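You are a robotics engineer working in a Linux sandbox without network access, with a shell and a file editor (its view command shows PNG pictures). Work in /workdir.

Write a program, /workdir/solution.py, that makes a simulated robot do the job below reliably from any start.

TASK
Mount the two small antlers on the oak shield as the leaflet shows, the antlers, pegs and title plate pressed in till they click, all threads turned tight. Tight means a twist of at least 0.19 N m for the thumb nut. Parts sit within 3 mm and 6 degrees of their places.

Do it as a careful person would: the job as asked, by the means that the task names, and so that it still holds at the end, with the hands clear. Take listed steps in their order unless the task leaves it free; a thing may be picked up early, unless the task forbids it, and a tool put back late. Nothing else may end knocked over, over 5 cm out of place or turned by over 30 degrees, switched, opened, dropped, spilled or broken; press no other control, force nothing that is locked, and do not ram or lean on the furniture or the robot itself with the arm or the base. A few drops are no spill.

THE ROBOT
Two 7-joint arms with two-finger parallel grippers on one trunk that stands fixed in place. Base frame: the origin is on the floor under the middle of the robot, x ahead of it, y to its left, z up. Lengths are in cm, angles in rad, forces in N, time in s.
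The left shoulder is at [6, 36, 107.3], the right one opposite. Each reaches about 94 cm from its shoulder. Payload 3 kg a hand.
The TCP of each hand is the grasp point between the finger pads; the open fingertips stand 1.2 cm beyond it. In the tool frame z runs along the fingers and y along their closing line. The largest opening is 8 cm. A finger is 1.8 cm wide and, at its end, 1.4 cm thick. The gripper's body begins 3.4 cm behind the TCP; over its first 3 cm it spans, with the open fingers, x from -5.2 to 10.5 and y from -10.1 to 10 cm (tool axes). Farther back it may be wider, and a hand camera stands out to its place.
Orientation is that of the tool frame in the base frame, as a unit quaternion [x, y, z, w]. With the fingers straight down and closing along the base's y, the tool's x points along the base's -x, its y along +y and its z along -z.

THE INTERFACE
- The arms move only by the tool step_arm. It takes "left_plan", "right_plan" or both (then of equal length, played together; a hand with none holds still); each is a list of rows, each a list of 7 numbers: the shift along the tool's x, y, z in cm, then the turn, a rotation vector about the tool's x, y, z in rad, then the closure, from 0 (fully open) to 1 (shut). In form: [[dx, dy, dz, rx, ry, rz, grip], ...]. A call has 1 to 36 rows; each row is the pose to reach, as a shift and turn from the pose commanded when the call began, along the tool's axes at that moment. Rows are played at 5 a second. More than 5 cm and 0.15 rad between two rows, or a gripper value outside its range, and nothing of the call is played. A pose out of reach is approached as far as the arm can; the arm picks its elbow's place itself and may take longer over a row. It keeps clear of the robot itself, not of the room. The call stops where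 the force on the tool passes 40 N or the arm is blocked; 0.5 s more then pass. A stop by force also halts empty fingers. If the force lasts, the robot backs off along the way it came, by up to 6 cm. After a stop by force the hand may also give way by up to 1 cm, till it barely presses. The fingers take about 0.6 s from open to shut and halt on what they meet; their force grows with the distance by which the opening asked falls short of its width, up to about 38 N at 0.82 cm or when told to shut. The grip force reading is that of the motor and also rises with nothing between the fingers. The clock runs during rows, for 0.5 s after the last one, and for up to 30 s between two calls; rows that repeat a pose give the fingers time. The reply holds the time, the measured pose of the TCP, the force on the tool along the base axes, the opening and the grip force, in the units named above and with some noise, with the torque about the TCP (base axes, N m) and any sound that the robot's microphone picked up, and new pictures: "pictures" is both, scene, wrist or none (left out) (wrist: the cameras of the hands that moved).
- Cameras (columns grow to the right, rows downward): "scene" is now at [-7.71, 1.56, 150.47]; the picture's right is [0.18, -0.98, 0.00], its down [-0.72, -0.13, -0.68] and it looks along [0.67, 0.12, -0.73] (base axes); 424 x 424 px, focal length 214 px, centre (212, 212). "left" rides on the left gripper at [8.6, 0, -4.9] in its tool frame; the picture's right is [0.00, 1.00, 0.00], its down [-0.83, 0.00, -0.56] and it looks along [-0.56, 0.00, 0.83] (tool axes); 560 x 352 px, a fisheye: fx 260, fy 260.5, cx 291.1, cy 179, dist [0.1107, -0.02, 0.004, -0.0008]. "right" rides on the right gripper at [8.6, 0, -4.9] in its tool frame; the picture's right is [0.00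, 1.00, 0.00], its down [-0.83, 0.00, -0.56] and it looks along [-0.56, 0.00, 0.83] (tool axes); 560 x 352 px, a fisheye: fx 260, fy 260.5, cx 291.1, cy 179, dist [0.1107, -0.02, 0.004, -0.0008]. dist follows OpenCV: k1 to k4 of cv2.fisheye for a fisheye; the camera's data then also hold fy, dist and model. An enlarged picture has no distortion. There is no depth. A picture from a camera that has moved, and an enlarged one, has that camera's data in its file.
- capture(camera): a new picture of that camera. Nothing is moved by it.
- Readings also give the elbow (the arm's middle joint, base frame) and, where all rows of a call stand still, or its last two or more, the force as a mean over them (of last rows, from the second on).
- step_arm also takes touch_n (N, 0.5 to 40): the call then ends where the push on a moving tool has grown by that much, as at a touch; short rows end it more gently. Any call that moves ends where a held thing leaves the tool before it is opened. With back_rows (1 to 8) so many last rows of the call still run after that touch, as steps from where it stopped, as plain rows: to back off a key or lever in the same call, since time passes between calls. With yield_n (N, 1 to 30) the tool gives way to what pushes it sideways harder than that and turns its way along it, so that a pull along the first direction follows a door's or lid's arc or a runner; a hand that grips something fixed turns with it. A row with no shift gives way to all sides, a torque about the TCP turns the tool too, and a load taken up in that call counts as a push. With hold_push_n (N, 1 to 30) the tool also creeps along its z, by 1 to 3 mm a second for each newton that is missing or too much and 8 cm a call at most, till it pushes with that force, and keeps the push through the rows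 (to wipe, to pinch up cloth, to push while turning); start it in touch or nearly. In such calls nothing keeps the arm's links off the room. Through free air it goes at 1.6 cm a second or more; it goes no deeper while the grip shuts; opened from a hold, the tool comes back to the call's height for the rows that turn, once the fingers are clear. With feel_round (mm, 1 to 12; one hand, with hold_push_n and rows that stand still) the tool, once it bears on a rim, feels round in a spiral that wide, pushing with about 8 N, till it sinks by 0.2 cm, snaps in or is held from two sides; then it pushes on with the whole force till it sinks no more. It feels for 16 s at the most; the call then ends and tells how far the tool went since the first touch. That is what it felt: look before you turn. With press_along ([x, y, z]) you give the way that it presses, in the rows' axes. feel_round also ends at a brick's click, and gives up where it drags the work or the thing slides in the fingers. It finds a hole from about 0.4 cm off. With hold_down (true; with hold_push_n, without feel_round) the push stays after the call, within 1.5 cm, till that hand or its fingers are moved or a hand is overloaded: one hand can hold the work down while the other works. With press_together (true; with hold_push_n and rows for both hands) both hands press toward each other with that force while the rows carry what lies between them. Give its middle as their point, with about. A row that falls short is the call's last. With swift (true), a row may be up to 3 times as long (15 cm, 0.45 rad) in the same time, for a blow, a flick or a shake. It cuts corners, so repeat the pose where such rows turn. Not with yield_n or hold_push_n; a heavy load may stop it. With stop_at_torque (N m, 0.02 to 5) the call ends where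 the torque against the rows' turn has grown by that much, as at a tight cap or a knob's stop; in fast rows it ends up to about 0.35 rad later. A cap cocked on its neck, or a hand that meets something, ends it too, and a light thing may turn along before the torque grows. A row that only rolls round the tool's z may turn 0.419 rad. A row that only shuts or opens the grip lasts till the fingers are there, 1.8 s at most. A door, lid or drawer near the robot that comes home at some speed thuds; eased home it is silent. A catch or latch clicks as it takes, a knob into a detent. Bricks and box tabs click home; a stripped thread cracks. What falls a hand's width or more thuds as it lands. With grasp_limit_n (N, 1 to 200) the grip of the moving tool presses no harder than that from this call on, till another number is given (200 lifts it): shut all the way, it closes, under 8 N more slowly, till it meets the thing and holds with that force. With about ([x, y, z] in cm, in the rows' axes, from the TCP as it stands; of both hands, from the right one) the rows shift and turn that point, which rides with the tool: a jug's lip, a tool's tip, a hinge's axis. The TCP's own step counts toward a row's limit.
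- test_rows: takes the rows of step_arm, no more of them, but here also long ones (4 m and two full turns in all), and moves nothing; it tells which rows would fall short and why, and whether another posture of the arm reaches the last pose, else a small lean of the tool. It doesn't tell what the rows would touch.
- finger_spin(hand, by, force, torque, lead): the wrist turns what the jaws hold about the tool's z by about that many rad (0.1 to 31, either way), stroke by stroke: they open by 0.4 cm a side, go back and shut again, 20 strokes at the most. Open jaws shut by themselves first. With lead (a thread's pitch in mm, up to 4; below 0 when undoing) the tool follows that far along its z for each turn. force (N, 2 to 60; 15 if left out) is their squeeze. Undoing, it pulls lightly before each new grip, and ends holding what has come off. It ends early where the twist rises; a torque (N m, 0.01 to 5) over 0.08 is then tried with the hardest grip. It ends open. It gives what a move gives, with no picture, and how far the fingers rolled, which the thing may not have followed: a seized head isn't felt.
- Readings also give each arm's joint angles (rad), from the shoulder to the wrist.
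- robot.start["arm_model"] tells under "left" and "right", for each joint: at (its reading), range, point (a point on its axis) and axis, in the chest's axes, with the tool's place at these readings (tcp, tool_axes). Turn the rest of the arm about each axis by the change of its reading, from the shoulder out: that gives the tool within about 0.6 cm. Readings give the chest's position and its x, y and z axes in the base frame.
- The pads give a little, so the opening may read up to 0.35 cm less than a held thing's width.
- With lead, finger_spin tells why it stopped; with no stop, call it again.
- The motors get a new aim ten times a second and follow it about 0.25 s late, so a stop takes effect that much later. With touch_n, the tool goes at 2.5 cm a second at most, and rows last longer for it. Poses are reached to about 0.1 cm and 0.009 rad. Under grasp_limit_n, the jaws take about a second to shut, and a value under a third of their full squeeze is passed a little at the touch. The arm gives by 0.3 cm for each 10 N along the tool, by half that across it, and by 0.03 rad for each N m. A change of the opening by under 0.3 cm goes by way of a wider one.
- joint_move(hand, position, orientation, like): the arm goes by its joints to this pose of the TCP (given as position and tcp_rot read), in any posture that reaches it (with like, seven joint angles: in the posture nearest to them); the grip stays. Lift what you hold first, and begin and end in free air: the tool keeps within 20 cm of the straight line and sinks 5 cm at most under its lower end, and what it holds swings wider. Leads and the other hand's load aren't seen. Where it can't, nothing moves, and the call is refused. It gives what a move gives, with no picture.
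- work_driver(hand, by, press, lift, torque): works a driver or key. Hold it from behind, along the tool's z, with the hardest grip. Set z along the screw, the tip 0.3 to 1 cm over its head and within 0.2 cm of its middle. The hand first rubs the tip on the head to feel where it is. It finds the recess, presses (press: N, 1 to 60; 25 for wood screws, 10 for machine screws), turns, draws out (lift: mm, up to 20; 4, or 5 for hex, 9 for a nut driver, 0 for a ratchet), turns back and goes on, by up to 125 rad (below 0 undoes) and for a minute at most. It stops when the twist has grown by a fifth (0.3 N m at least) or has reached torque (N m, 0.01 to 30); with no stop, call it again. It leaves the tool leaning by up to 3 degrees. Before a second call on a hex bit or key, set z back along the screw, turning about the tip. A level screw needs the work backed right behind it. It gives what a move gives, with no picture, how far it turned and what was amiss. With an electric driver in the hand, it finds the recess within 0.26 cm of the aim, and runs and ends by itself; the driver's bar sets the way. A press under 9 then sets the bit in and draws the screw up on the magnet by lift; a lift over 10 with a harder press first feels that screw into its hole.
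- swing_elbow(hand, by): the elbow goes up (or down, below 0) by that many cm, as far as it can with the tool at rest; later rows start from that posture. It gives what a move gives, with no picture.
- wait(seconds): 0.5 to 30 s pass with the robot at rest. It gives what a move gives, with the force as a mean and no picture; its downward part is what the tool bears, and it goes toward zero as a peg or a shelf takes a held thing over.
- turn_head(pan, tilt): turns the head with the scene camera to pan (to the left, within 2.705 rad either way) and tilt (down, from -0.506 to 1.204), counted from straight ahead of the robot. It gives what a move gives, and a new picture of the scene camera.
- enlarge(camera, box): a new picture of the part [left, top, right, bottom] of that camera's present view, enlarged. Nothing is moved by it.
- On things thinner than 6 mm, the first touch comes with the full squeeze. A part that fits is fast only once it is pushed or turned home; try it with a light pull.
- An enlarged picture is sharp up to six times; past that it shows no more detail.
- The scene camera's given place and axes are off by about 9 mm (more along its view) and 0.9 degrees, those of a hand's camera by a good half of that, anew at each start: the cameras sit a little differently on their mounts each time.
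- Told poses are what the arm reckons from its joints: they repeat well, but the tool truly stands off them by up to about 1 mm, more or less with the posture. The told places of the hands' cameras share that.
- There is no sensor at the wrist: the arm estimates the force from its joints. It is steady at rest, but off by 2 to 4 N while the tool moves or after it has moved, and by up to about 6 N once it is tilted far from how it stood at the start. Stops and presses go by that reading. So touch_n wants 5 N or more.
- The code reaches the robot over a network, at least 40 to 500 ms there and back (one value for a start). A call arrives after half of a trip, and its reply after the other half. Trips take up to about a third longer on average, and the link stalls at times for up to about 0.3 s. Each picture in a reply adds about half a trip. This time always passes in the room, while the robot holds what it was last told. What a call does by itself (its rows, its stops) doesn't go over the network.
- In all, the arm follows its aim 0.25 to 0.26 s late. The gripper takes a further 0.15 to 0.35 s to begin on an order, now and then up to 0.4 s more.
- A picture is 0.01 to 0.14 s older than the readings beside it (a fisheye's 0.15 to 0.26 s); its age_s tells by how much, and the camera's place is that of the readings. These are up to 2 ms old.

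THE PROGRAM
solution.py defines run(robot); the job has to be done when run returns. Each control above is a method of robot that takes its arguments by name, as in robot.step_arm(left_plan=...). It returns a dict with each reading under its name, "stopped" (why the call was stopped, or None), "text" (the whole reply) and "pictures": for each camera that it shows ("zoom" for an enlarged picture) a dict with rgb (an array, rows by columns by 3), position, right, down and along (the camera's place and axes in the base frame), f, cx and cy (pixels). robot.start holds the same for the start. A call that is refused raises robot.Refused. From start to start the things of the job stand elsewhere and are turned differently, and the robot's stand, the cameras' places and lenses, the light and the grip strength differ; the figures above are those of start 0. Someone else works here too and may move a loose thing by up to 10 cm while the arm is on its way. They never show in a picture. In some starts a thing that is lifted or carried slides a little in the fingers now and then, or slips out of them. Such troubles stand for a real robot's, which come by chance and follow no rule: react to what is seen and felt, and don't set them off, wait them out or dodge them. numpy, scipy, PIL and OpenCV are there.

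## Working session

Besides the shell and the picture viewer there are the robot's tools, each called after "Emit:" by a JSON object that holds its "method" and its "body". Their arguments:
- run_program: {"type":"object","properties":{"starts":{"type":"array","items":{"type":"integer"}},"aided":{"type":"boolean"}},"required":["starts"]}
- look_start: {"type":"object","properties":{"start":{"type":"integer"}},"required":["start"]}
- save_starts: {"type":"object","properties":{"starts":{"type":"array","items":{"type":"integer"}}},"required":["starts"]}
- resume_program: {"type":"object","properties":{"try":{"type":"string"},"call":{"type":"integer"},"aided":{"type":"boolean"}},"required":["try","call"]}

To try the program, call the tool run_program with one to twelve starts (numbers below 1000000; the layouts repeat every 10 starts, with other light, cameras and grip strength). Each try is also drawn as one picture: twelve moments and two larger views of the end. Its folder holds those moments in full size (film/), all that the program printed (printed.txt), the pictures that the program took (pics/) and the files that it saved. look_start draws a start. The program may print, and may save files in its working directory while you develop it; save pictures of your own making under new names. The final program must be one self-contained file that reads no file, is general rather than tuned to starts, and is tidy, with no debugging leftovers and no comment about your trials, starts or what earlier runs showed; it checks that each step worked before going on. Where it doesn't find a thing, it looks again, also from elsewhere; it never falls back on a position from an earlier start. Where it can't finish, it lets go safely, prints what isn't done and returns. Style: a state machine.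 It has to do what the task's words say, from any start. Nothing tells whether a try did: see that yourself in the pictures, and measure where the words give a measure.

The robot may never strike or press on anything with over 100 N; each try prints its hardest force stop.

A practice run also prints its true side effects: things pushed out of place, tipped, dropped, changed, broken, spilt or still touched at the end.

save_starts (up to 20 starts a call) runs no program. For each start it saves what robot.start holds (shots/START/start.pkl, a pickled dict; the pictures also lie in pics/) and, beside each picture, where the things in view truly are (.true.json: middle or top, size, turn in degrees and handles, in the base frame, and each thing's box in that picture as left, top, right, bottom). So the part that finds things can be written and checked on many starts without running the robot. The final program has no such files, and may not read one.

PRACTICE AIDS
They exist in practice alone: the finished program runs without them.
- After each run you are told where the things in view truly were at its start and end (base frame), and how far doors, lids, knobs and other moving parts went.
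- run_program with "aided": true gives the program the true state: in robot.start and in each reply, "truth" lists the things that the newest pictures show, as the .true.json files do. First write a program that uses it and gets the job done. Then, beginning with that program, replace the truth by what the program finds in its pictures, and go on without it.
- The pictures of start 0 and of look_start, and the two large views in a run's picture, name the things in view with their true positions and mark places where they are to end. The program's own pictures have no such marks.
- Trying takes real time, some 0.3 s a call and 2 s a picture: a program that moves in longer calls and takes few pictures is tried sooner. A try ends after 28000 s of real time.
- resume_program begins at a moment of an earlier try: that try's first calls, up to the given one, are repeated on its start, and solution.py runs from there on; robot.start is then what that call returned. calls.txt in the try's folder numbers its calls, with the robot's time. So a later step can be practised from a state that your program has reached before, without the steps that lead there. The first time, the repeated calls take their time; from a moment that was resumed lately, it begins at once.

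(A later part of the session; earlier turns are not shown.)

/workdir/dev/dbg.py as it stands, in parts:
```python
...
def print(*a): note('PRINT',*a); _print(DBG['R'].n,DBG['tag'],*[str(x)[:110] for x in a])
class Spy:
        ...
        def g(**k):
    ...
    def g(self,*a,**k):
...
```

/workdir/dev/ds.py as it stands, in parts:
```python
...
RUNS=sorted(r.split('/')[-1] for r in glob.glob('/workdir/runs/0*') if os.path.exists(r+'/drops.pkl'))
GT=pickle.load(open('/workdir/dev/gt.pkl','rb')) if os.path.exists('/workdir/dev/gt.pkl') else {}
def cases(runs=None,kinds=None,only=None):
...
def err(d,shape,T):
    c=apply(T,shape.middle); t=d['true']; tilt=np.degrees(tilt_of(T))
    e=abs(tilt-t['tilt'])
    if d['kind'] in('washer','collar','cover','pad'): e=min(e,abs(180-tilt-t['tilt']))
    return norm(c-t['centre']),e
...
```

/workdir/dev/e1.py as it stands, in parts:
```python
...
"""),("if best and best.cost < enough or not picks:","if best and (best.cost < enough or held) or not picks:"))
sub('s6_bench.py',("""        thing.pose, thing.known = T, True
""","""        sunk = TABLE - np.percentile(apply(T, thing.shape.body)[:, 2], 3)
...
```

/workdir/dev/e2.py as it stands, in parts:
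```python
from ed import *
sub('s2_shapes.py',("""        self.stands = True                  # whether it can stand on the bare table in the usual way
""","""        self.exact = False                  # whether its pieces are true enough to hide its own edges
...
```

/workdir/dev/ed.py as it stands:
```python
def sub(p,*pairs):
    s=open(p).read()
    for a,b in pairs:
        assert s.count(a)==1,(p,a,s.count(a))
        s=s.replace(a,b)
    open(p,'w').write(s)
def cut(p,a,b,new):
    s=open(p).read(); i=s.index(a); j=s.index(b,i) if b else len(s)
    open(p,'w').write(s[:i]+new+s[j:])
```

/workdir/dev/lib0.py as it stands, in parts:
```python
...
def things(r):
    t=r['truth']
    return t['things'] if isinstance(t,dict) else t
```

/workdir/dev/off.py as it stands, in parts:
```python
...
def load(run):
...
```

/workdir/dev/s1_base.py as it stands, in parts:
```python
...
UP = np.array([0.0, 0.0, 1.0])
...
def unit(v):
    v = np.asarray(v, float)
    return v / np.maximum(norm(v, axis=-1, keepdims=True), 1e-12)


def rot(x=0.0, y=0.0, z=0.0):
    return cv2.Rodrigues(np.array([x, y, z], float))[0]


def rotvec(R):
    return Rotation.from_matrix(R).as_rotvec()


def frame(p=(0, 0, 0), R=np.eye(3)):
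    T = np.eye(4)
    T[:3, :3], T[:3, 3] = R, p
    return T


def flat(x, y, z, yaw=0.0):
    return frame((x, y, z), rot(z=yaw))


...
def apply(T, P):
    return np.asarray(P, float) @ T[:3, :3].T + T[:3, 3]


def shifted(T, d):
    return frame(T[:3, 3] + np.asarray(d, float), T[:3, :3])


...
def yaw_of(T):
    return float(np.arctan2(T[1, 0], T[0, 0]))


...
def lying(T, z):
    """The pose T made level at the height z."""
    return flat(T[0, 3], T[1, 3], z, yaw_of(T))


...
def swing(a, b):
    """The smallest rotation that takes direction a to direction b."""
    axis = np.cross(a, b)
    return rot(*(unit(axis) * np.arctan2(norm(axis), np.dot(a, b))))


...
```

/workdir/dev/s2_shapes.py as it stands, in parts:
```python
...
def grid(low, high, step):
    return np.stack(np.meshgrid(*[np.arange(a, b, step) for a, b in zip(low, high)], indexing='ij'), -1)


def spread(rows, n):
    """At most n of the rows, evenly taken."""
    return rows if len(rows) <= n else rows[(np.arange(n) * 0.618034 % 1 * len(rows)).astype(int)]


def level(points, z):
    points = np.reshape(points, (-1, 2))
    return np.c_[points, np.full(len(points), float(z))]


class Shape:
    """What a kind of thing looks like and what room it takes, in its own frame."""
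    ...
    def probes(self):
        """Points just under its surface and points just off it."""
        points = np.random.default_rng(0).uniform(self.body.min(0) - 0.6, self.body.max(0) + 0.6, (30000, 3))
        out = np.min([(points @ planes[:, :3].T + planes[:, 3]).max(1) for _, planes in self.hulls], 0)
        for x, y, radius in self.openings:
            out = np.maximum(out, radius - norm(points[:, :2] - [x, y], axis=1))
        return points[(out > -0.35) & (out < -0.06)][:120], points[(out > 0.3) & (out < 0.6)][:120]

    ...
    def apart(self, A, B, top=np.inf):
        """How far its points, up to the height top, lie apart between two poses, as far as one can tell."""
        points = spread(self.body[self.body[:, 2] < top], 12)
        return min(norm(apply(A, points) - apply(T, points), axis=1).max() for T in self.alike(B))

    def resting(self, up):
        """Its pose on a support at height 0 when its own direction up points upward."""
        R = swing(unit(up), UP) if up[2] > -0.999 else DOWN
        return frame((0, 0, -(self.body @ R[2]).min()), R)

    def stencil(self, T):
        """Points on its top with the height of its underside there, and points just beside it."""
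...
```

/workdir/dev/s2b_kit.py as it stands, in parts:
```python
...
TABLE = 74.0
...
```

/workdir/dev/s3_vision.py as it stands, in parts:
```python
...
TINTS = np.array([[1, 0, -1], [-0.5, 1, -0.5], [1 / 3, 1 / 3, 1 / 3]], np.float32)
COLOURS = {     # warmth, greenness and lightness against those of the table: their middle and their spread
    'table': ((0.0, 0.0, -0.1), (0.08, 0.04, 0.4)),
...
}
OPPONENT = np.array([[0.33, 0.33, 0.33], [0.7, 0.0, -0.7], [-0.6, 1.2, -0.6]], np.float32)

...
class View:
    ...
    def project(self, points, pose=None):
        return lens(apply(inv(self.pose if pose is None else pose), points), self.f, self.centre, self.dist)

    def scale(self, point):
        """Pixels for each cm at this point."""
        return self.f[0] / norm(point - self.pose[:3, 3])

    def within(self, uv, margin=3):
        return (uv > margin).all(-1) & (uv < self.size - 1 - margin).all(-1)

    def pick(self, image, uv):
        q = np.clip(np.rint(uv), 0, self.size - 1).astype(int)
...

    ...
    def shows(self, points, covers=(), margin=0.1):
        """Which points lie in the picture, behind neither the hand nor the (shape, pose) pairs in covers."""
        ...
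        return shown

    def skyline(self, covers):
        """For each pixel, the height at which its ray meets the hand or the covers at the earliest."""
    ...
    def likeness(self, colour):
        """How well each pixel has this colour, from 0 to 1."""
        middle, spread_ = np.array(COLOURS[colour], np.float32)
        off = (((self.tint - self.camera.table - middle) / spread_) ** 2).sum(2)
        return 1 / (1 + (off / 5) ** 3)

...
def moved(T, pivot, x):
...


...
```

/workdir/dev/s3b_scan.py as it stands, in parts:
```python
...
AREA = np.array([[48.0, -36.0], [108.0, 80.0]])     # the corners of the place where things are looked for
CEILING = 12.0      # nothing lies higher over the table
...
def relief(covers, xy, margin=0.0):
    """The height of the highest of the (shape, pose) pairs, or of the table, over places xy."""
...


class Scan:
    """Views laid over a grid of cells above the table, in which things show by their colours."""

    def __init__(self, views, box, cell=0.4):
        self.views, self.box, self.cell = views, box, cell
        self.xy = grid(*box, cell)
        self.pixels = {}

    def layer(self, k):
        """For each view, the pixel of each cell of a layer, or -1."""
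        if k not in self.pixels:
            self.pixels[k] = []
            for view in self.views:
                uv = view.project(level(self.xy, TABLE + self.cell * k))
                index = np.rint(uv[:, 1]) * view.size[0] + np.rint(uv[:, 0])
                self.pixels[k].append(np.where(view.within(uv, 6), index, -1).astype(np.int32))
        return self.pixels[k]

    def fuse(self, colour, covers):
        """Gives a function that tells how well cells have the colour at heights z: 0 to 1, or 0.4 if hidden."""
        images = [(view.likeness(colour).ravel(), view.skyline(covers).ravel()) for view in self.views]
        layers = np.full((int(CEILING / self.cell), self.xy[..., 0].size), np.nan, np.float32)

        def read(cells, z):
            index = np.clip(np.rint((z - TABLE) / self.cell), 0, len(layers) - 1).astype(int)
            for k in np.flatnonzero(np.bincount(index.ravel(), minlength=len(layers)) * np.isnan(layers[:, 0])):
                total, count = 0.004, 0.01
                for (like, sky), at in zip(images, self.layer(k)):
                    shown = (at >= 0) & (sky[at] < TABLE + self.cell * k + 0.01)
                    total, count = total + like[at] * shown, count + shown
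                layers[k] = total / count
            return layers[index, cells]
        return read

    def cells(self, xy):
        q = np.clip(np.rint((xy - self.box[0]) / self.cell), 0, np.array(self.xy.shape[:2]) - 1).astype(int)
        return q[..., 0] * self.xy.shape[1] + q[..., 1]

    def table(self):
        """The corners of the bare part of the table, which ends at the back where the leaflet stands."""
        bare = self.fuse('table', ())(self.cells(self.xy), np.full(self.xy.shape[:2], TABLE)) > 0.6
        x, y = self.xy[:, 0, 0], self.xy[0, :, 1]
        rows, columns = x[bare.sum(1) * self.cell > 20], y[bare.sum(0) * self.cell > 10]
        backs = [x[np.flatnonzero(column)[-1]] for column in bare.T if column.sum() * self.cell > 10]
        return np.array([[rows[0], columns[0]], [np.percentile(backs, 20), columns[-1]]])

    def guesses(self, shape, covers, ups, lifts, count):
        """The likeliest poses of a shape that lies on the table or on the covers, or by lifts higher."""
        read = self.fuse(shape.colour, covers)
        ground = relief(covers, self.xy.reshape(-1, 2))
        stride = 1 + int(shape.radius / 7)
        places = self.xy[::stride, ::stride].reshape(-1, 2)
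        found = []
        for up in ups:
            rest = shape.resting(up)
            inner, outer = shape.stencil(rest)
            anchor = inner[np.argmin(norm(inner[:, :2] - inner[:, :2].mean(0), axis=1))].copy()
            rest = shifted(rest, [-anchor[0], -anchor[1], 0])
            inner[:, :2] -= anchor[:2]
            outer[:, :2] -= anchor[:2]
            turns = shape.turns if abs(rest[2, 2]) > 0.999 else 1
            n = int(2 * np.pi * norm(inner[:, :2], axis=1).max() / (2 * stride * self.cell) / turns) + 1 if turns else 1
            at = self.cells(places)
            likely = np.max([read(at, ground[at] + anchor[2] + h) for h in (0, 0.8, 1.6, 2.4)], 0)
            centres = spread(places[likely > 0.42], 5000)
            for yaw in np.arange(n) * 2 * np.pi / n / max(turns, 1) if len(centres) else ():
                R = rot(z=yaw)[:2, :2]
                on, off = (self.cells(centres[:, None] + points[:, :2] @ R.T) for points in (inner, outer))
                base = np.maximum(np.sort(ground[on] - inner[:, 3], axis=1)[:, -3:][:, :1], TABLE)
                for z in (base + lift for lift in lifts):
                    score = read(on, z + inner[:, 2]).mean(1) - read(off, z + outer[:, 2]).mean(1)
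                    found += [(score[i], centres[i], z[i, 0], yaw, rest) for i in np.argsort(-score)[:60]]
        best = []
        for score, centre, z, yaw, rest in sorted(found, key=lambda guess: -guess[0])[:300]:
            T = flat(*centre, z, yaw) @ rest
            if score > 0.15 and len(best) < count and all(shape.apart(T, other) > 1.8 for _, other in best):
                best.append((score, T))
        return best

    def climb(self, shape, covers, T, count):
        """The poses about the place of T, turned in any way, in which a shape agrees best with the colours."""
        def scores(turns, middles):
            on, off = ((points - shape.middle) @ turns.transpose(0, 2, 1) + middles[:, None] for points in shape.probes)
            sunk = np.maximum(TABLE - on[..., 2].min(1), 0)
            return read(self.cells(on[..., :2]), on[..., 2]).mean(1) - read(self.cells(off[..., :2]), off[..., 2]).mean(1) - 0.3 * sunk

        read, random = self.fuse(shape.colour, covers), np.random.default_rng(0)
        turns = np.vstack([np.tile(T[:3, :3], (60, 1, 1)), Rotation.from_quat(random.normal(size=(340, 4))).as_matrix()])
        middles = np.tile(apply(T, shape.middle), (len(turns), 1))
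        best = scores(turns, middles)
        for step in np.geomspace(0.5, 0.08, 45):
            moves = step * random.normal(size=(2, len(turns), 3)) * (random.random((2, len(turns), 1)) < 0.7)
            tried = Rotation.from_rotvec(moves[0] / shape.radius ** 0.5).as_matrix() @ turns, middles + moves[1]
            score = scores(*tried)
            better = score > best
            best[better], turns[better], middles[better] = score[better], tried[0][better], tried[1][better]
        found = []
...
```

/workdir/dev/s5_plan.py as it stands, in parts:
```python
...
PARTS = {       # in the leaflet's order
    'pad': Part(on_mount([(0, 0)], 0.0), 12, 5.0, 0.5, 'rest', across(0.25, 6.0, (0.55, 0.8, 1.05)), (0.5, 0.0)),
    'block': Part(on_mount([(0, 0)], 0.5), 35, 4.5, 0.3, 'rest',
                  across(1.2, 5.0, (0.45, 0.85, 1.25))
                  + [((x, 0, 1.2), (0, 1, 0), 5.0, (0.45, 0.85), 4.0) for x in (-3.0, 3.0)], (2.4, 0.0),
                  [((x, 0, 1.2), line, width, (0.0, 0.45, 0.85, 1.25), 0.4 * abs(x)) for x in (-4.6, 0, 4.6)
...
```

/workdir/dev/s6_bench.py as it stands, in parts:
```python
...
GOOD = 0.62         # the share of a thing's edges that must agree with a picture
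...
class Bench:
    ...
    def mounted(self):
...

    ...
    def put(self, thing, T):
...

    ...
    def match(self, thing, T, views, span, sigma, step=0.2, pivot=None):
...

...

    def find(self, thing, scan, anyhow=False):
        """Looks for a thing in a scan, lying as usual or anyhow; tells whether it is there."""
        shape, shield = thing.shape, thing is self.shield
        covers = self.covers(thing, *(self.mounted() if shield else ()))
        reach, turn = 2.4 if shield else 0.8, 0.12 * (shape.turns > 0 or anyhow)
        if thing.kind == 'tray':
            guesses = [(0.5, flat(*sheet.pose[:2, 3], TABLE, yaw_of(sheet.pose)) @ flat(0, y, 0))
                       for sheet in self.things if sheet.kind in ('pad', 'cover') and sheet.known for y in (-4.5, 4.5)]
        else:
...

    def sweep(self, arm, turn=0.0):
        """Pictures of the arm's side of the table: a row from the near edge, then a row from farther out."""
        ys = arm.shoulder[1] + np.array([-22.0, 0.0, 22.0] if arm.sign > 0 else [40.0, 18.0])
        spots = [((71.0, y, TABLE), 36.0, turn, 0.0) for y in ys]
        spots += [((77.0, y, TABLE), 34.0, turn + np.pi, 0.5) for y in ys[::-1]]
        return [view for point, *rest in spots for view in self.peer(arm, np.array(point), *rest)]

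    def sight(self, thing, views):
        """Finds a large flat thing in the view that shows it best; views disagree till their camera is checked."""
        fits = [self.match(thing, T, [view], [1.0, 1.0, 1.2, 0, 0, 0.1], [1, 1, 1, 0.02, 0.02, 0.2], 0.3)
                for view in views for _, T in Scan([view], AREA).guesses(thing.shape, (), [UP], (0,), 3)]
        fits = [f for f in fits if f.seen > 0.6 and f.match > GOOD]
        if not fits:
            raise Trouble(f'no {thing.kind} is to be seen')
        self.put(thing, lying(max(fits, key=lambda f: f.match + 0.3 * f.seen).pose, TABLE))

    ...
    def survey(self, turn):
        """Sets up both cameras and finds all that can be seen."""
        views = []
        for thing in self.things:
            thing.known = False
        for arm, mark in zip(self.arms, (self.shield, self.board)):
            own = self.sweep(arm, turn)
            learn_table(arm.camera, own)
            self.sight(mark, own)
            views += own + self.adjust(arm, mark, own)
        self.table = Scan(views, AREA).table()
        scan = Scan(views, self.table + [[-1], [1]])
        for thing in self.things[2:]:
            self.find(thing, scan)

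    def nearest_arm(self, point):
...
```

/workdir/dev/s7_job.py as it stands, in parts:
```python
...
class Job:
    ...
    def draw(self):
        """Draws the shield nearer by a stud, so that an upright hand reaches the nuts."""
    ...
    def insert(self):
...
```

View /workdir/pics/a.png

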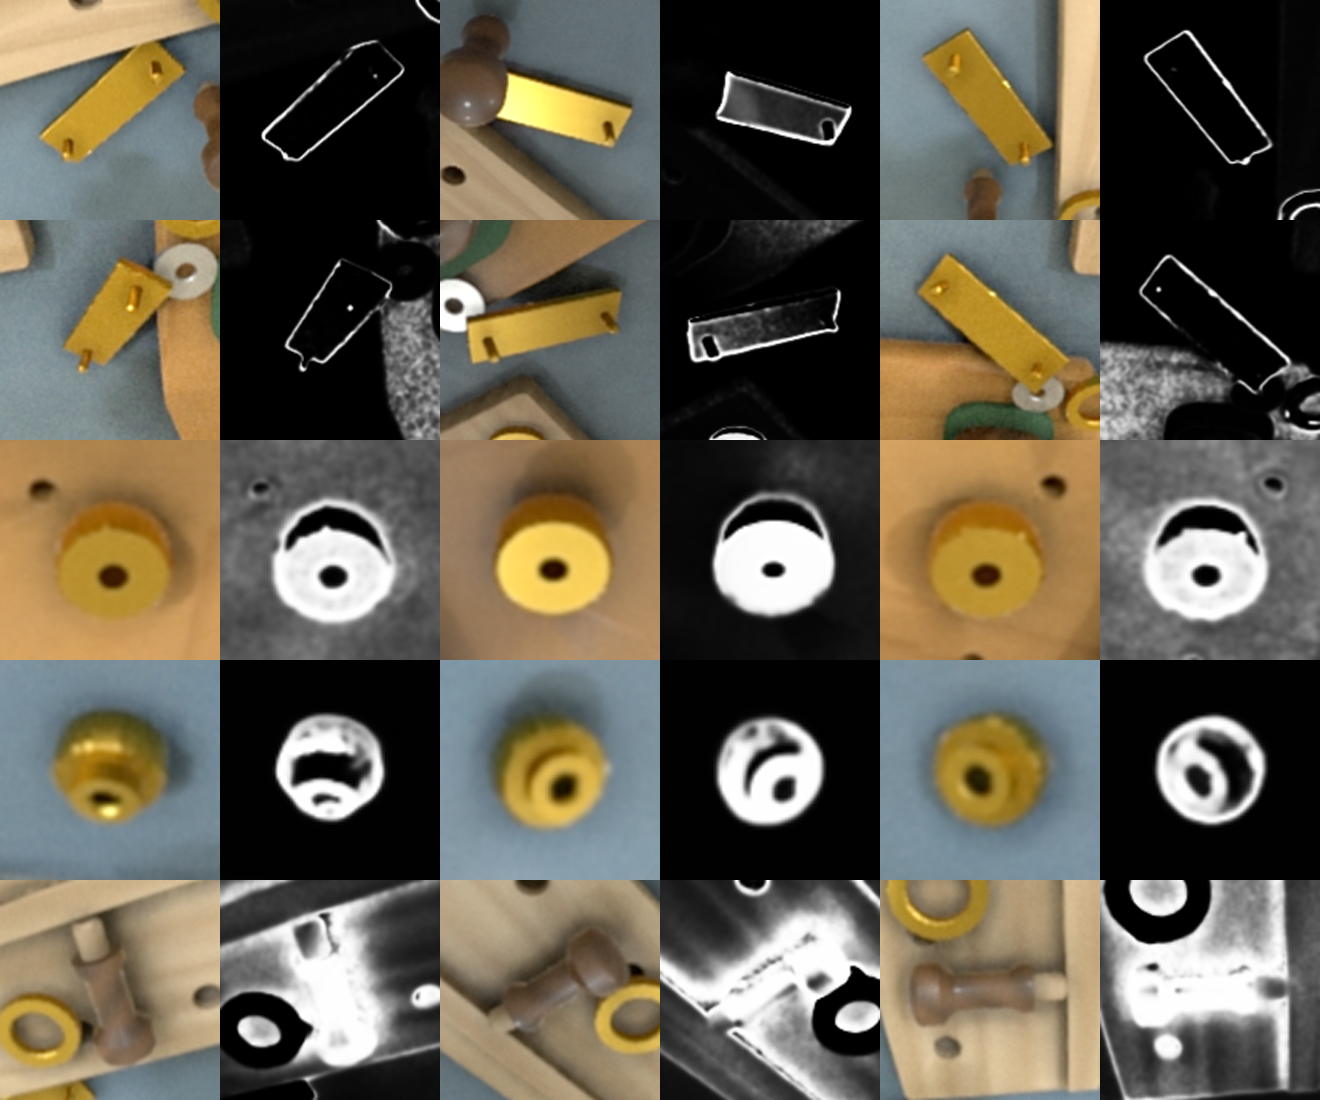

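```bash
cd /workdir/dev; grep -n "colour\|likeness" s*.py | grep -v '"""' | cut -c1-170; cat > /tmp/e.py <<'EOF'
import sys; sys.path.insert(0,'/workdir/dev')
from ed import *
cut('s3_vision.py',"COLOURS = {","OPPONENT =",'''BRASS = [((1.5, 0.35, -0.1), (0.3, 0.08, 0.55)), ((2.2, 0.55, -0.7), (0.35, 0.11, 0.45))]
COLOURS = {     # shades, as warmth, greenness and lightness against those of the table: their middle and their spread
    'table': [((0.0, 0.0, -0.1), (0.08, 0.04, 0.4))],
    'oak': [((1.17, 0.08, 0.0), (0.16, 0.05, 0.4))],
    'felt': [((0.18, 0.32, -0.4), (0.12, 0.07, 0.35))],
    'walnut': [((0.8, -0.03, -0.6), (0.25, 0.05, 0.35))],
    'steel': [((0.35, -0.01, 0.5), (0.12, 0.04, 0.35))],
    'brass': BRASS,
    'gilt': BRASS + [((1.17, 0.23, 0.15), (0.22, 0.06, 0.4))],
    'bone': [((0.52, 0.03, 0.2), (0.17, 0.04, 0.35))],
    'pine': [((0.73, 0.02, 0.15), (0.1, 0.035, 0.35))],
}
''')
sub('s3_vision.py',('''        middle, spread_ = np.array(COLOURS[colour], np.float32)
        off = (((self.tint - self.camera.table - middle) / spread_) ** 2).sum(2)
''','''        off = np.min([(((self.tint - self.camera.table - middle) / width) ** 2).sum(2)
                      for middle, width in np.array(COLOURS[colour], np.float32)], 0)
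'''))
cut('s3b_scan.py','class Scan:',None,'''class Scan:
    """Views laid over a grid of cells above the table, in which a shape shows by its colour."""

    def __init__(self, views, box, shape, covers=(), cell=0.4):
        self.views, self.box, self.shape, self.covers, self.cell = views, box, shape, covers, cell
        self.xy = grid(*box, cell)
        self.images = [(view.likeness(shape.colour), view.skyline(covers)) for view in views]
        self.layers = np.full((int(CEILING / cell), self.xy[..., 0].size), np.nan, np.float32)

    def cells(self, xy):
        q = np.clip(np.rint((xy - self.box[0]) / self.cell), 0, np.array(self.xy.shape[:2]) - 1).astype(int)
        return q[..., 0] * self.xy.shape[1] + q[..., 1]

    def read(self, cells, z):
        """How well cells have the colour at heights z: 0 to 1, or 0.4 if they are hidden."""
        index = np.clip(np.rint((z - TABLE) / self.cell), 0, len(self.layers) - 1).astype(int)
        for k in np.flatnonzero(np.bincount(index.ravel(), minlength=len(self.layers)) * np.isnan(self.layers[:, 0])):
            total, count, height = 0.004, 0.01, TABLE + self.cell * k
            for view, (like, sky) in zip(self.views, self.images):
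                uv = view.project(level(self.xy, height))
                shown = view.within(uv, 6) & (view.pick(sky, uv) < height + 0.01)
                total, count = total + view.pick(like, uv) * shown, count + shown
            self.layers[k] = total / count
        return self.layers[index, cells]

    def guesses(self, up, count, lifts=(0.0,)):
        """The likeliest poses with its direction up on top, on the table or on the covers, or by lifts higher."""
        shape, ground = self.shape, relief(self.covers, self.xy.reshape(-1, 2))
        stride = 1 + int(shape.radius / 7)
        places = self.xy[::stride, ::stride].reshape(-1, 2)
        rest = shape.resting(up)
        inner, outer = shape.stencil(rest)
        anchor = inner[np.argmin(norm(inner[:, :2] - inner[:, :2].mean(0), axis=1))].copy()
        rest = shifted(rest, [-anchor[0], -anchor[1], 0])
        inner[:, :2] -= anchor[:2]
        outer[:, :2] -= anchor[:2]
        turns = shape.turns if abs(rest[2, 2]) > 0.999 else 1
        n = int(2 * np.pi * norm(inner[:, :2], axis=1).max() / (0.8 * stride) / turns) + 1 if turns else 1
        at = self.cells(places)
        likely = np.max([self.read(at, ground[at] + anchor[2] + h) for h in (0, 0.8, 1.6, 2.4)], 0)
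        centres, found, best = spread(places[likely > 0.42], 5000), [], []
        for yaw in np.arange(n) * 2 * np.pi / n / max(turns, 1) if len(centres) else ():
            R = rot(z=yaw)[:2, :2]
            on, off = (self.cells(centres[:, None] + points[:, :2] @ R.T) for points in (inner, outer))
            base = np.maximum(np.sort(ground[on] - inner[:, 3], axis=1)[:, -3:][:, :1], TABLE)
            for z in (base + lift for lift in lifts):
                score = self.read(on, z + inner[:, 2]).mean(1) - self.read(off, z + outer[:, 2]).mean(1)
                found += [(score[i], centres[i], z[i, 0], yaw) for i in np.argsort(-score)[:60]]
        for score, centre, z, yaw in sorted(found, key=lambda guess: -guess[0])[:300]:
            T = flat(*centre, z, yaw) @ rest
            if score > 0.1 and len(best) < count and all(shape.apart(T, other) > 1.8 for _, other in best):
                best.append((score, T))
        return best

    def agreement(self, poses):
        """How much more of the colour there is just inside the shape than just outside, for each of the poses."""
        on, off = (points @ poses[:, :3, :3].transpose(0, 2, 1) + poses[:, None, :3, 3] for points in self.shape.probes)
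        inside, outside = (self.read(self.cells(points[..., :2]), points[..., 2]).mean(1) for points in (on, off))
        return inside - outside - 0.3 * np.maximum(TABLE - on[..., 2].min(1), 0)

    def climb(self, starts, count):
        """The poses that agree best, of those near the starts and those turned in any way at the first of them."""
        shape, random = self.shape, np.random.default_rng(0)
        centred = np.array(starts) @ frame(shape.middle)
        poses = np.vstack([np.repeat(centred, 20, 0), np.repeat(centred[:1], 200, 0)])
        poses[-200:, :3, :3] = Rotation.from_quat(random.normal(size=(200, 4))).as_matrix()
        best, found = np.full(len(poses), -np.inf), []
        for step in np.r_[0, np.geomspace(0.5, 0.08, 45)]:
            shift, turn = step * random.normal(size=(2, len(poses), 3)) * (random.random((2, len(poses), 1)) < 0.7)
            tried = poses.copy()
            tried[:, :3, :3] = Rotation.from_rotvec(turn / shape.radius ** 0.5).as_matrix() @ poses[:, :3, :3]
            tried[:, :3, 3] += shift
            score = self.agreement(tried @ frame(-shape.middle))
            poses[score > best], best = tried[score > best], np.maximum(score, best)
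        for T in poses[np.argsort(-best)[:100]] @ frame(-shape.middle):
            if len(found) < count and all(shape.apart(T, other) > 0.9 for other in found):
                found.append(T)
        return found


def find_table(views):
    """The corners of the bare part of the table, which ends at the back where the leaflet stands."""
    scan = Scan(views, AREA, Shape('table'))
    bare = scan.read(scan.cells(scan.xy), np.full(scan.xy.shape[:2], TABLE)) > 0.6
    x, y = scan.xy[:, 0, 0], scan.xy[0, :, 1]
    rows, columns = x[bare.sum(1) * scan.cell > 20], y[bare.sum(0) * scan.cell > 10]
    backs = [x[np.flatnonzero(column)[-1]] for column in bare.T if column.sum() * scan.cell > 10]
    return np.array([[rows[0], columns[0]], [np.percentile(backs, 20), columns[-1]]])
''')
cut('s6_bench.py','    def find(self, thing, scan','    def sweep(self','''    def best_views(self, thing, T, views):
        points, covers = apply(T, spread(thing.shape.body, 20)), self.covers(thing)
        return sorted(views, key=lambda view: -view.shows(points, covers).mean() * view.scale(T[:3, 3]))[:4]

    def accept(self, thing, T, views):
        self.put(thing, T if thing.kind in PARTS else lying(T, TABLE))
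        thing.legible = 0.0
        for view in self.best_views(thing, T, views):
            thing.read(view)

    def find(self, thing, views, box):
        """Looks for a thing that lies as usual within the box; tells whether the views show it."""
        shape, shield, found = thing.shape, thing is self.shield, []
        if thing.kind == 'tray':
            guesses = [(0.5, flat(*sheet.pose[:2, 3], TABLE, yaw_of(sheet.pose)) @ flat(0, y, 0))
                       for sheet in self.things if sheet.kind in ('pad', 'cover') and sheet.known for y in (-4.5, 4.5)]
        else:
            scan = Scan(views, box, shape, self.covers(thing, *(self.mounted() if shield else ())))
            guesses = scan.guesses(shape.ups[0], 4, (0, 1.6) if thing.kind in ('pad', 'cover') else (0,))
        if shield:
            guesses += [(score, shifted(thing.pose, apply(T, shape.middle) - thing.middle)) for score, T in guesses[:3]]
        for score, T in guesses:
            some, reach = self.best_views(thing, T, views), 2.4 if shield else 0.8
            best = self.match(thing, T, some, [reach, reach, 0, 0, 0, 0.12 * (shape.turns > 0)],
                              [1, 1, 0.05, 0.01, 0.01, 0.2], 0.25)
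            if thing.kind == 'plate' or 'antler' in thing.kind:
                free = self.match(thing, best.pose, some, [0.6, 0.6, 0.9, 0, 0, 0], [1, 1, 0.6, 0.1, 0.1, 0.2], 0.25)
                best = free if free.match > best.match + 0.03 else best
            if best.match > (0.48 if shield else GOOD) and best.seen > 0.3:
                found.append((score + best.match, best.pose))
        if found:
            self.accept(thing, max(found, key=lambda entry: entry[0])[1], views)
        return bool(found)

    def make_out(self, thing, T, views):
        """The best fit of a part that lies in any way about the place of T, and how sure it is."""
        shape, views, fits = thing.shape, self.best_views(thing, T, views), []
        box = apply(T, shape.middle)[:2] + (shape.radius + 2.5) * np.array([[-1], [1]])
        scan = Scan(views, box, shape, self.covers(thing), 0.12 + 0.02 * shape.radius)
        starts = [T] + [pose for up in shape.ups for _, pose in scan.guesses(up, 3 if shape.radius < 5 else 1)]
        for pose in starts + scan.climb(starts, 4):
            turn = 0.6 / shape.radius * (shape.turns or abs(pose[2, 2]) < 0.95) ** 0
            best = self.match(thing, pose, views, [0.5, 0.5, 0.25, 0, 0, turn], [0.5, 0.5, 0.5, 0.15, 0.15, 0.3], 0.25)
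            best = self.match(thing, best.pose, views, [0] * 6, [0.5, 0.5, 0.5, 0.2, 0.2, 0.2], 0.15)
            up = max((best.pose[:3, :3] @ unit(up) for up in shape.rests(best.pose)), key=lambda up: up[2])
            if up[2] > 0.98:
                pivot = frame(apply(best.pose, shape.middle))
                rest = self.match(thing, moved(best.pose, pivot, np.r_[0, 0, 0, rotvec(swing(up, UP))]), views,
                                  [0] * 6, [0.5, 0.5, 0.5, 0.01, 0.01, 0.2], 0.15)
                rest.match += 0.03
                best = max(best, rest, key=lambda one: one.match)
            fits.append((best.match * min(1.0, 0.5 + best.seen) + 0.5 * scan.agreement(best.pose[None])[0], best))
        return max(fits, key=lambda entry: entry[0])

''')
sub('s6_bench.py',("for view in views for _, T in Scan([view], AREA).guesses(thing.shape, (), [UP], (0,), 3)]","for view in views for _, T in Scan([view], AREA, thing.shape).guesses(UP, 3)]"),
('''        self.table = Scan(views, AREA).table()
        scan = Scan(views, self.table + [[-1], [1]])
        for thing in self.things[2:]:
            self.find(thing, scan)
''','''        self.table = find_table(views)
        for thing in self.things[2:]:
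            self.find(thing, views, self.table + [[-1], [1]])
'''))
sub('s2_shapes.py',('''    def resting(self, up):''','''    def rests(self, T):
        """Its directions that can point up when it lies; if it is round, as near as they come to that at T."""
        turn = np.eye(3) if self.turns else rot(z=np.arctan2(T[2, 1], T[2, 0]))
        return [turn @ unit(up) for up in self.ups]

    def resting(self, up):'''))
EOF
python3 /tmp/e.py; cat > t25.py <<'EOF'
from ds import *
for run,i,d,b,th,far,near in cases(sys.argv[1].split(','),sys.argv[2].split(',') if len(sys.argv)>2 else None):
    t=time.time(); T=shifted(d['last'],np.array(d['true']['centre'])+[.4,-.3,.3]-apply(d['last'],th.shape.middle))
    sc,f=b.make_out(th,T,near); t=time.time()-t; e=err(d,th.shape,f.pose); good=e[0]<0.45 and e[1]<10
    print(run[-2:],i,d['kind'][:6],d['true']['tilt'],'%.0fs'%t,'%.2f %.2f %.2f|%.1f %.0f'%(sc,f.match,f.seen,*e),'' if good else '<<<<',flush=True)
    if good: pickle.dump(f.pose,open(f'/tmp/gt_{run}_{i}.pkl','wb'))
EOF
cat > two.sh <<'EOF'
export OMP_NUM_THREADS=1 OPENBLAS_NUM_THREADS=1
s=$1; shift
python3 $s ${A:-40,42,43} "$@" > /tmp/a1.txt 2>&1 &
python3 $s ${B:-45,46,49} "$@" > /tmp/a2.txt 2>&1; wait
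cat /tmp/a1.txt /tmp/a2.txt > /tmp/a.txt
EOF
sh two.sh t25.py; cat /tmp/a.txt | awk '{printf "%-52s%s", $0, (NR%2?"":"\n")}'
```

```text
s2_shapes.py:48:    def __init__(self, colour=None, turns=1):
s2_shapes.py:49:        self.colour = colour
s2b_kit.py:48:def make_sheet(colour, a, b, r, thick, windows=()):
s2b_kit.py:49:    s = Shape(colour, 2)
s2b_kit.py:79:def make_ring(colour, outer, inner, thick):
s2b_kit.py:80:    s = Shape(colour, 0)
s3_vision.py:51:        self.table = None           # the table's colour as it sees it
s3_vision.py:119:    def likeness(self, colour):
s3_vision.py:121:        middle, spread_ = np.array(COLOURS[colour], np.float32)
s3b_scan.py:40:    def fuse(self, colour, covers):
s3b_scan.py:42:        images = [(view.likeness(colour).ravel(), view.skyline(covers).ravel()) for view in self.views]
s3b_scan.py:70:        read = self.fuse(shape.colour, covers)
s3b_scan.py:108:        read, random = self.fuse(shape.colour, covers), np.random.default_rng(0)
40 0 cover 13 1s 1.09 0.94 1.00|0.1 0               40 1 washer 0 1s 1.22 1.00 1.00|0.2 0               
40 2 washer 0 1s 1.26 0.98 1.00|0.1 0               40 3 nut 0 2s 1.26 1.01 1.00|0.1 0                  
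40 4 nut 180 2s 1.10 0.85 0.84|0.2 0                40 5 collar 56 1s 1.25 0.95 1.00|0.1 3              
40 6 collar 0 1s 1.30 1.03 0.90|0.1 0               40 7 peg 0 1s 1.12 0.88 1.00|0.1 0                  
40 8 peg 86 1s 1.16 0.92 1.00|0.2 1                 40 9 peg 86 1s 1.15 0.89 1.00|0.2 1                 
40 10 forked 92 2s 1.07 0.89 1.00|0.1 0             40 11 three- 157 2s 1.16 0.94 1.00|0.1 1            
42 0 cover 7 1s 1.17 0.99 1.00|0.1 0                42 1 washer 0 1s 1.29 1.03 0.94|0.1 0               
42 2 washer 0 1s 1.19 1.01 1.00|0.2 0               42 3 nut 0 2s 1.28 1.00 1.00|0.1 0                  
42 4 nut 0 2s 1.20 0.95 1.00|0.2 0                  42 5 collar 0 1s 1.34 1.03 0.96|0.1 0               
42 6 collar 9 1s 1.29 0.99 1.00|0.1 1               42 7 plate 180 2s 1.01 0.76 0.99|0.6 16 <<<<        
42 8 peg 86 1s 1.02 0.82 1.00|0.1 1                 42 9 peg 86 1s 1.13 0.88 1.00|0.2 1                 
42 10 peg 0 1s 1.16 0.92 1.00|0.1 0                 42 11 forked 157 2s 1.06 0.93 1.00|0.2 0            
42 12 three- 157 2s 1.11 0.93 1.00|0.4 1            43 0 cover 2 1s 1.16 1.01 1.00|0.1 1                
43 1 washer 180 1s 1.31 1.01 0.94|0.1 0             43 2 washer 0 1s 1.28 1.01 1.00|0.1 0               
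43 3 nut 0 2s 1.26 0.95 1.00|0.1 0                  43 4 nut 0 2s 1.23 0.95 1.00|0.1 0                  
43 5 collar 0 1s 1.33 1.02 0.96|0.1 0               43 6 collar 48 1s 1.21 0.92 1.00|0.1 1              
43 7 plate 49 2s 1.16 0.92 1.00|0.2 7               43 8 peg 0 1s 1.05 0.86 1.00|0.1 0                  
43 9 peg 86 2s 1.01 0.82 0.98|0.1 1                 43 10 peg 0 1s 1.01 0.85 0.97|5.3 85 <<<<           
43 11 forked 92 2s 1.04 0.89 1.00|0.1 1             43 12 three- 157 2s 1.07 0.88 1.00|0.2 1            
45 0 cover 7 1s 1.10 0.94 1.00|0.1 0                45 1 washer 0 1s 1.28 1.01 0.98|0.1 0               
45 2 washer 0 1s 1.23 0.98 1.00|0.1 0               45 3 nut 0 2s 1.27 0.97 1.00|0.1 0                  
45 4 collar 9 1s 1.24 0.99 1.00|0.1 1               45 5 collar 59 1s 1.20 0.93 1.00|0.2 2              
45 6 peg 86 2s 1.14 0.89 1.00|0.1 1                 45 7 peg 85 2s 1.06 0.85 1.00|0.1 0                 
45 8 forked 100 2s 0.62 0.48 1.00|0.9 52 <<<<       45 9 three- 50 2s 1.13 0.93 1.00|0.2 0              
46 0 cover 11 1s 1.09 0.93 1.00|0.0 0               46 1 washer 0 1s 1.25 1.01 1.00|0.1 0               
46 2 washer 0 1s 1.22 0.98 1.00|0.1 0               46 3 nut 180 1s 1.08 0.82 1.00|0.1 0                
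46 4 nut 180 2s 1.14 0.86 1.00|0.1 0                46 5 collar 0 1s 1.31 1.01 1.00|0.1 0               
46 6 collar 0 1s 1.36 1.03 0.96|0.1 0               46 7 plate 180 2s 1.04 0.79 0.99|0.5 14 <<<<        
46 8 peg 86 1s 1.14 0.88 1.00|0.1 1                 46 9 peg 86 1s 0.93 0.82 1.00|0.1 1                 
46 10 peg 91 2s 1.05 0.82 1.00|0.1 0                46 11 forked 157 2s 1.11 0.92 1.00|0.1 1            
46 12 three- 50 2s 1.17 0.96 1.00|0.3 1             49 0 cover 38 1s 1.14 0.95 0.90|0.1 0               
49 1 washer 165 1s 1.29 0.97 0.98|0.1 2             49 2 washer 0 1s 1.24 1.00 1.00|0.2 0               
49 3 nut 0 2s 1.25 0.99 1.00|0.1 0                  49 4 nut 180 1s 1.05 0.88 0.55|0.5 174 <<<<         
49 5 collar 18 1s 1.32 0.99 1.00|0.1 1              49 6 collar 0 1s 1.32 1.03 0.96|0.1 0               
49 7 plate 160 3s 1.11 0.92 1.00|1.2 139 <<<<       49 8 peg 81 2s 0.99 0.78 1.00|0.1 1                 
49 9 peg 86 2s 1.01 0.80 1.00|0.1 1                 49 10 forked 157 2s 1.09 0.91 1.00|0.1 1            
49 11 three- 25 2s 1.05 0.87 0.99|0.2 0             
```

```bash
cd /workdir/dev; cat > t27.py <<'EOF'
from ds import *
rows=[]
for spec in sys.argv[1:]:
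    r,i=spec.split(':')
    for run,i,d,b,th,far,near in cases([r],None,[int(i)]):
        c=np.array(d['true']['centre']); row=[]; T=shifted(d['last'],c+[.4,-.3,.3]-apply(d['last'],th.shape.middle))
        sc,f=b.make_out(th,T,near); Ts=[f.pose]
        if d['true']['tilt']==180:
            G=frame(c,rot(z=np.radians(d['true']['yaw']))@rot(x=np.pi))@frame(-th.shape.middle); g=b.match(th,G,near,[0]*6,[.2,.2,.2,.01,.01,.1],0.15); print(spec,'true',g.match,g.seen,apply(g.pose,th.shape.middle)-c); Ts.append(g.pose)
        else: Ts.append(None)
        for P in Ts:
          for v in near[:3]:
            z=4; im=draw(v,[(th.shape,P)] if P is not None else [],zoom=z,covers=b.covers(th))
            u=v.project(c)*z; h=int(v.scale(c)*(th.shape.radius+.6))*z
            row.append(cv2.resize(cv2.getRectSubPix(im,(2*h,2*h),tuple(map(float,u))),(280,280),interpolation=cv2.INTER_AREA))
        rows.append(np.hstack(row))
cv2.imwrite('/workdir/pics/a.png',np.vstack(rows)[...,::-1])
EOF
python3 t27.py 46:7 49:7 49:4 45:8
```

```text
46:7 true 0.6637931034482758 1.0 [ 0.036 -0.001  0.218]
49:4 true 0.8176387955095168 0.5254237288135594 [-0.058 -0.027  0.056]
```

View /workdir/pics/a.png

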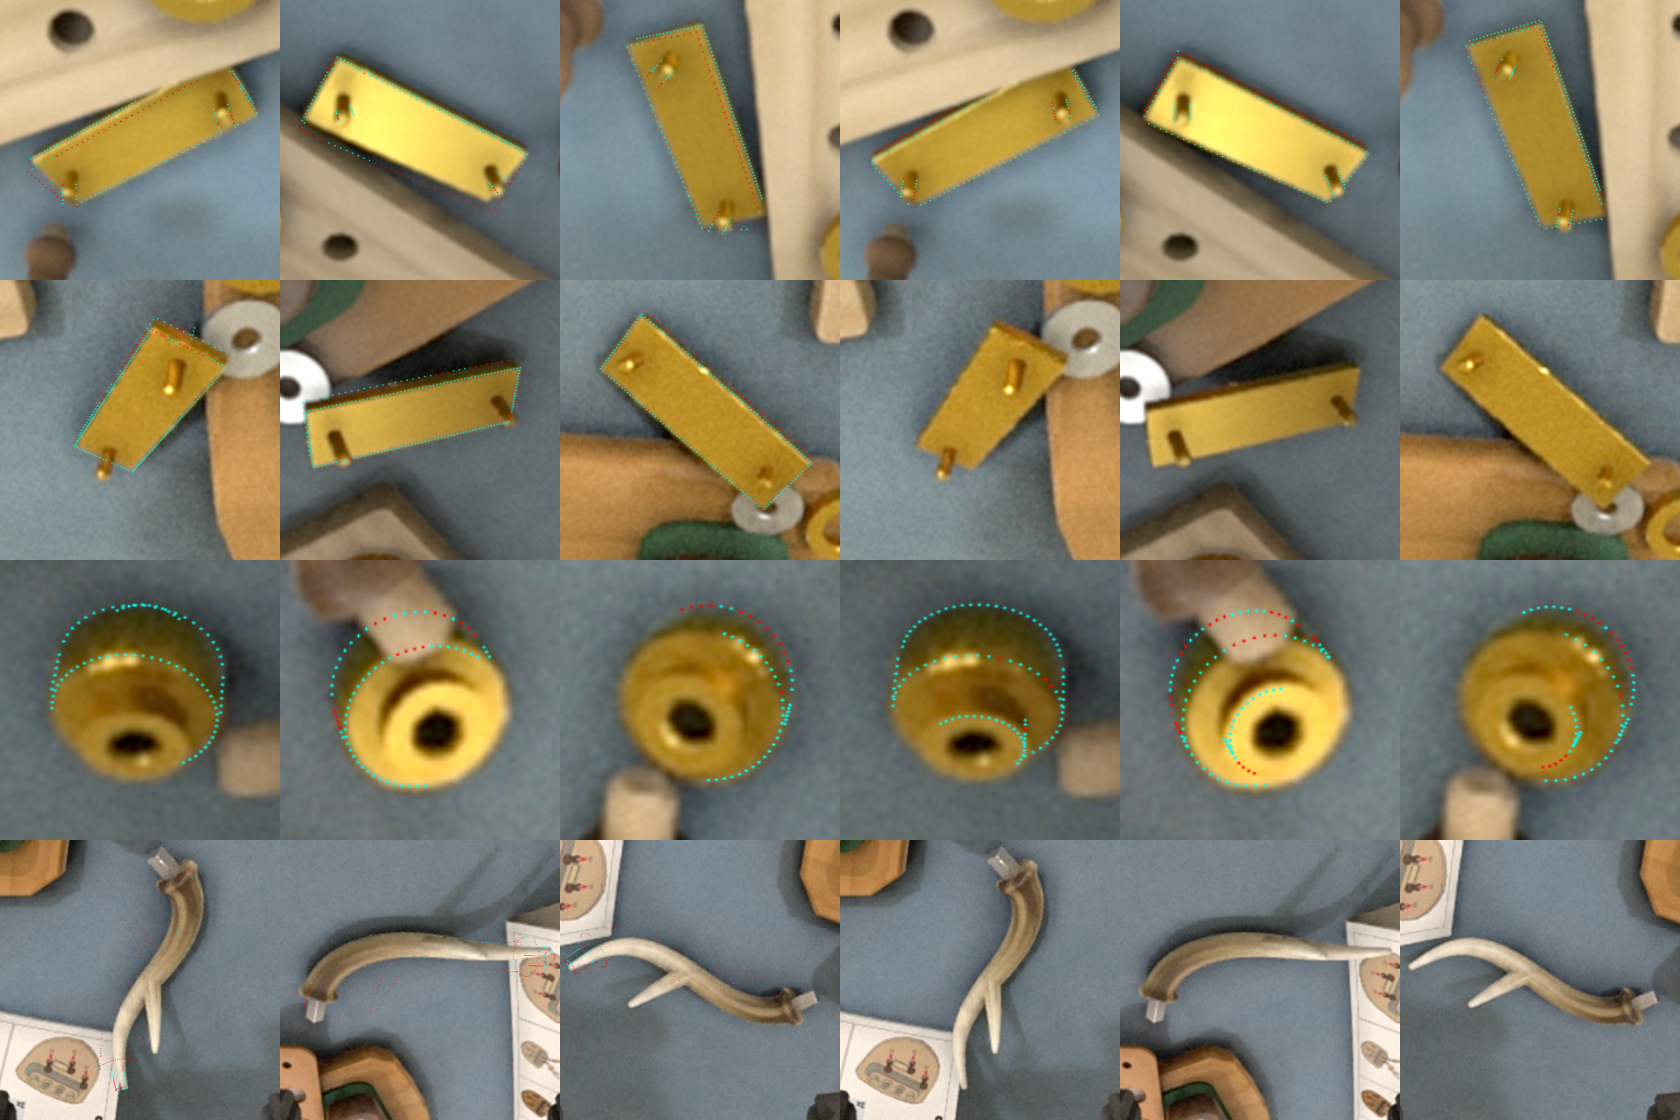

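```bash
cd /workdir/dev; cat > gt.py <<'EOF'
import glob,pickle,re,os
G=pickle.load(open('/workdir/dev/gt.pkl','rb')) if os.path.exists('/workdir/dev/gt.pkl') else {}
for f in glob.glob('/tmp/gt_*.pkl'):
    m=re.match(r'/tmp/gt_(.*)_(\d+).pkl',f); G[m[1],int(m[2])]=pickle.load(open(f,'rb'))
pickle.dump(G,open('/workdir/dev/gt.pkl','wb')); print(len(G))
EOF
python3 gt.py; cat > t28.py <<'EOF'
from ds import *
C={}
for run,i,d,b,th,far,near in cases():
    if (run,i) not in GT: continue
    T=GT[run,i]; P=th.shape.probes[0]; k=d['kind'][-6:]
    for v in near:
        W=apply(T,P); ok=v.shows(W,b.covers(th)); t=v.pick(v.tint,v.project(W))-v.camera.table; L=v.pick(v.likeness(th.shape.colour),v.project(W))
        grp=np.digitize(np.abs(P[:,1]),[1.0,4,8]) if 'antler' in k else np.zeros(len(P),int)
        for g in set(grp): C.setdefault((k,g),[]).append(np.c_[t,L][ok&(grp==g)])
for k,v in sorted(C.items()):
    v=np.vstack(v); print(k,len(v),*[np.percentile(v[:,j],[5,25,50,75,95]).round(2) for j in range(3)],'like',v[:,3].mean().round(2))
EOF
python3 t28.py
```

```text
69
('antler', np.int64(0)) 1314 [0.33 0.62 0.71 0.79 0.89] [-0.02  0.02  0.05  0.07  0.09] [-0.74 -0.41 -0.21  0.02  0.29] like 0.62
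('antler', np.int64(1)) 1062 [0.52 0.61 0.7  0.77 0.85] [0.03 0.04 0.06 0.07 0.09] [-0.48 -0.15  0.05  0.21  0.44] like 0.78
('antler', np.int64(2)) 990 [0.45 0.5  0.54 0.6  0.67] [0.02 0.03 0.04 0.05 0.06] [-0.16  0.13  0.29  0.42  0.58] like 0.97
('antler', np.int64(3)) 952 [0.36 0.42 0.46 0.49 0.55] [0.   0.01 0.02 0.03 0.04] [-0.03  0.22  0.35  0.47  0.59] like 0.98
('collar', np.int64(0)) 4198 [1.2  1.52 1.78 1.94 2.2 ] [0.26 0.35 0.43 0.49 0.55] [-0.9  -0.5  -0.33 -0.03  0.86] like 0.9
('cover', np.int64(0)) 2132 [0.98 1.07 1.12 1.17 1.22] [0.   0.03 0.05 0.06 0.08] [-0.17 -0.01  0.05  0.11  0.18] like 0.94
('nut', np.int64(0)) 3470 [1.25 1.52 1.83 2.   2.48] [0.27 0.36 0.45 0.52 0.62] [-1.21 -0.68 -0.4  -0.12  0.74] like 0.87
('peg', np.int64(0)) 5695 [0.51 0.72 0.85 0.94 1.19] [-0.07 -0.05 -0.03 -0.01  0.04] [-1.11 -0.67 -0.44 -0.25  0.11] like 0.85
('plate', np.int64(0)) 360 [1.02 1.11 1.21 1.3  1.54] [0.17 0.21 0.24 0.28 0.36] [-0.45 -0.16 -0.05  0.13  0.23] like 0.98
('washer', np.int64(0)) 4227 [0.19 0.23 0.36 0.39 0.45] [-0.04 -0.03 -0.01 -0.01  0.  ] [0.08 0.23 0.32 0.97 1.22] like 0.85
```

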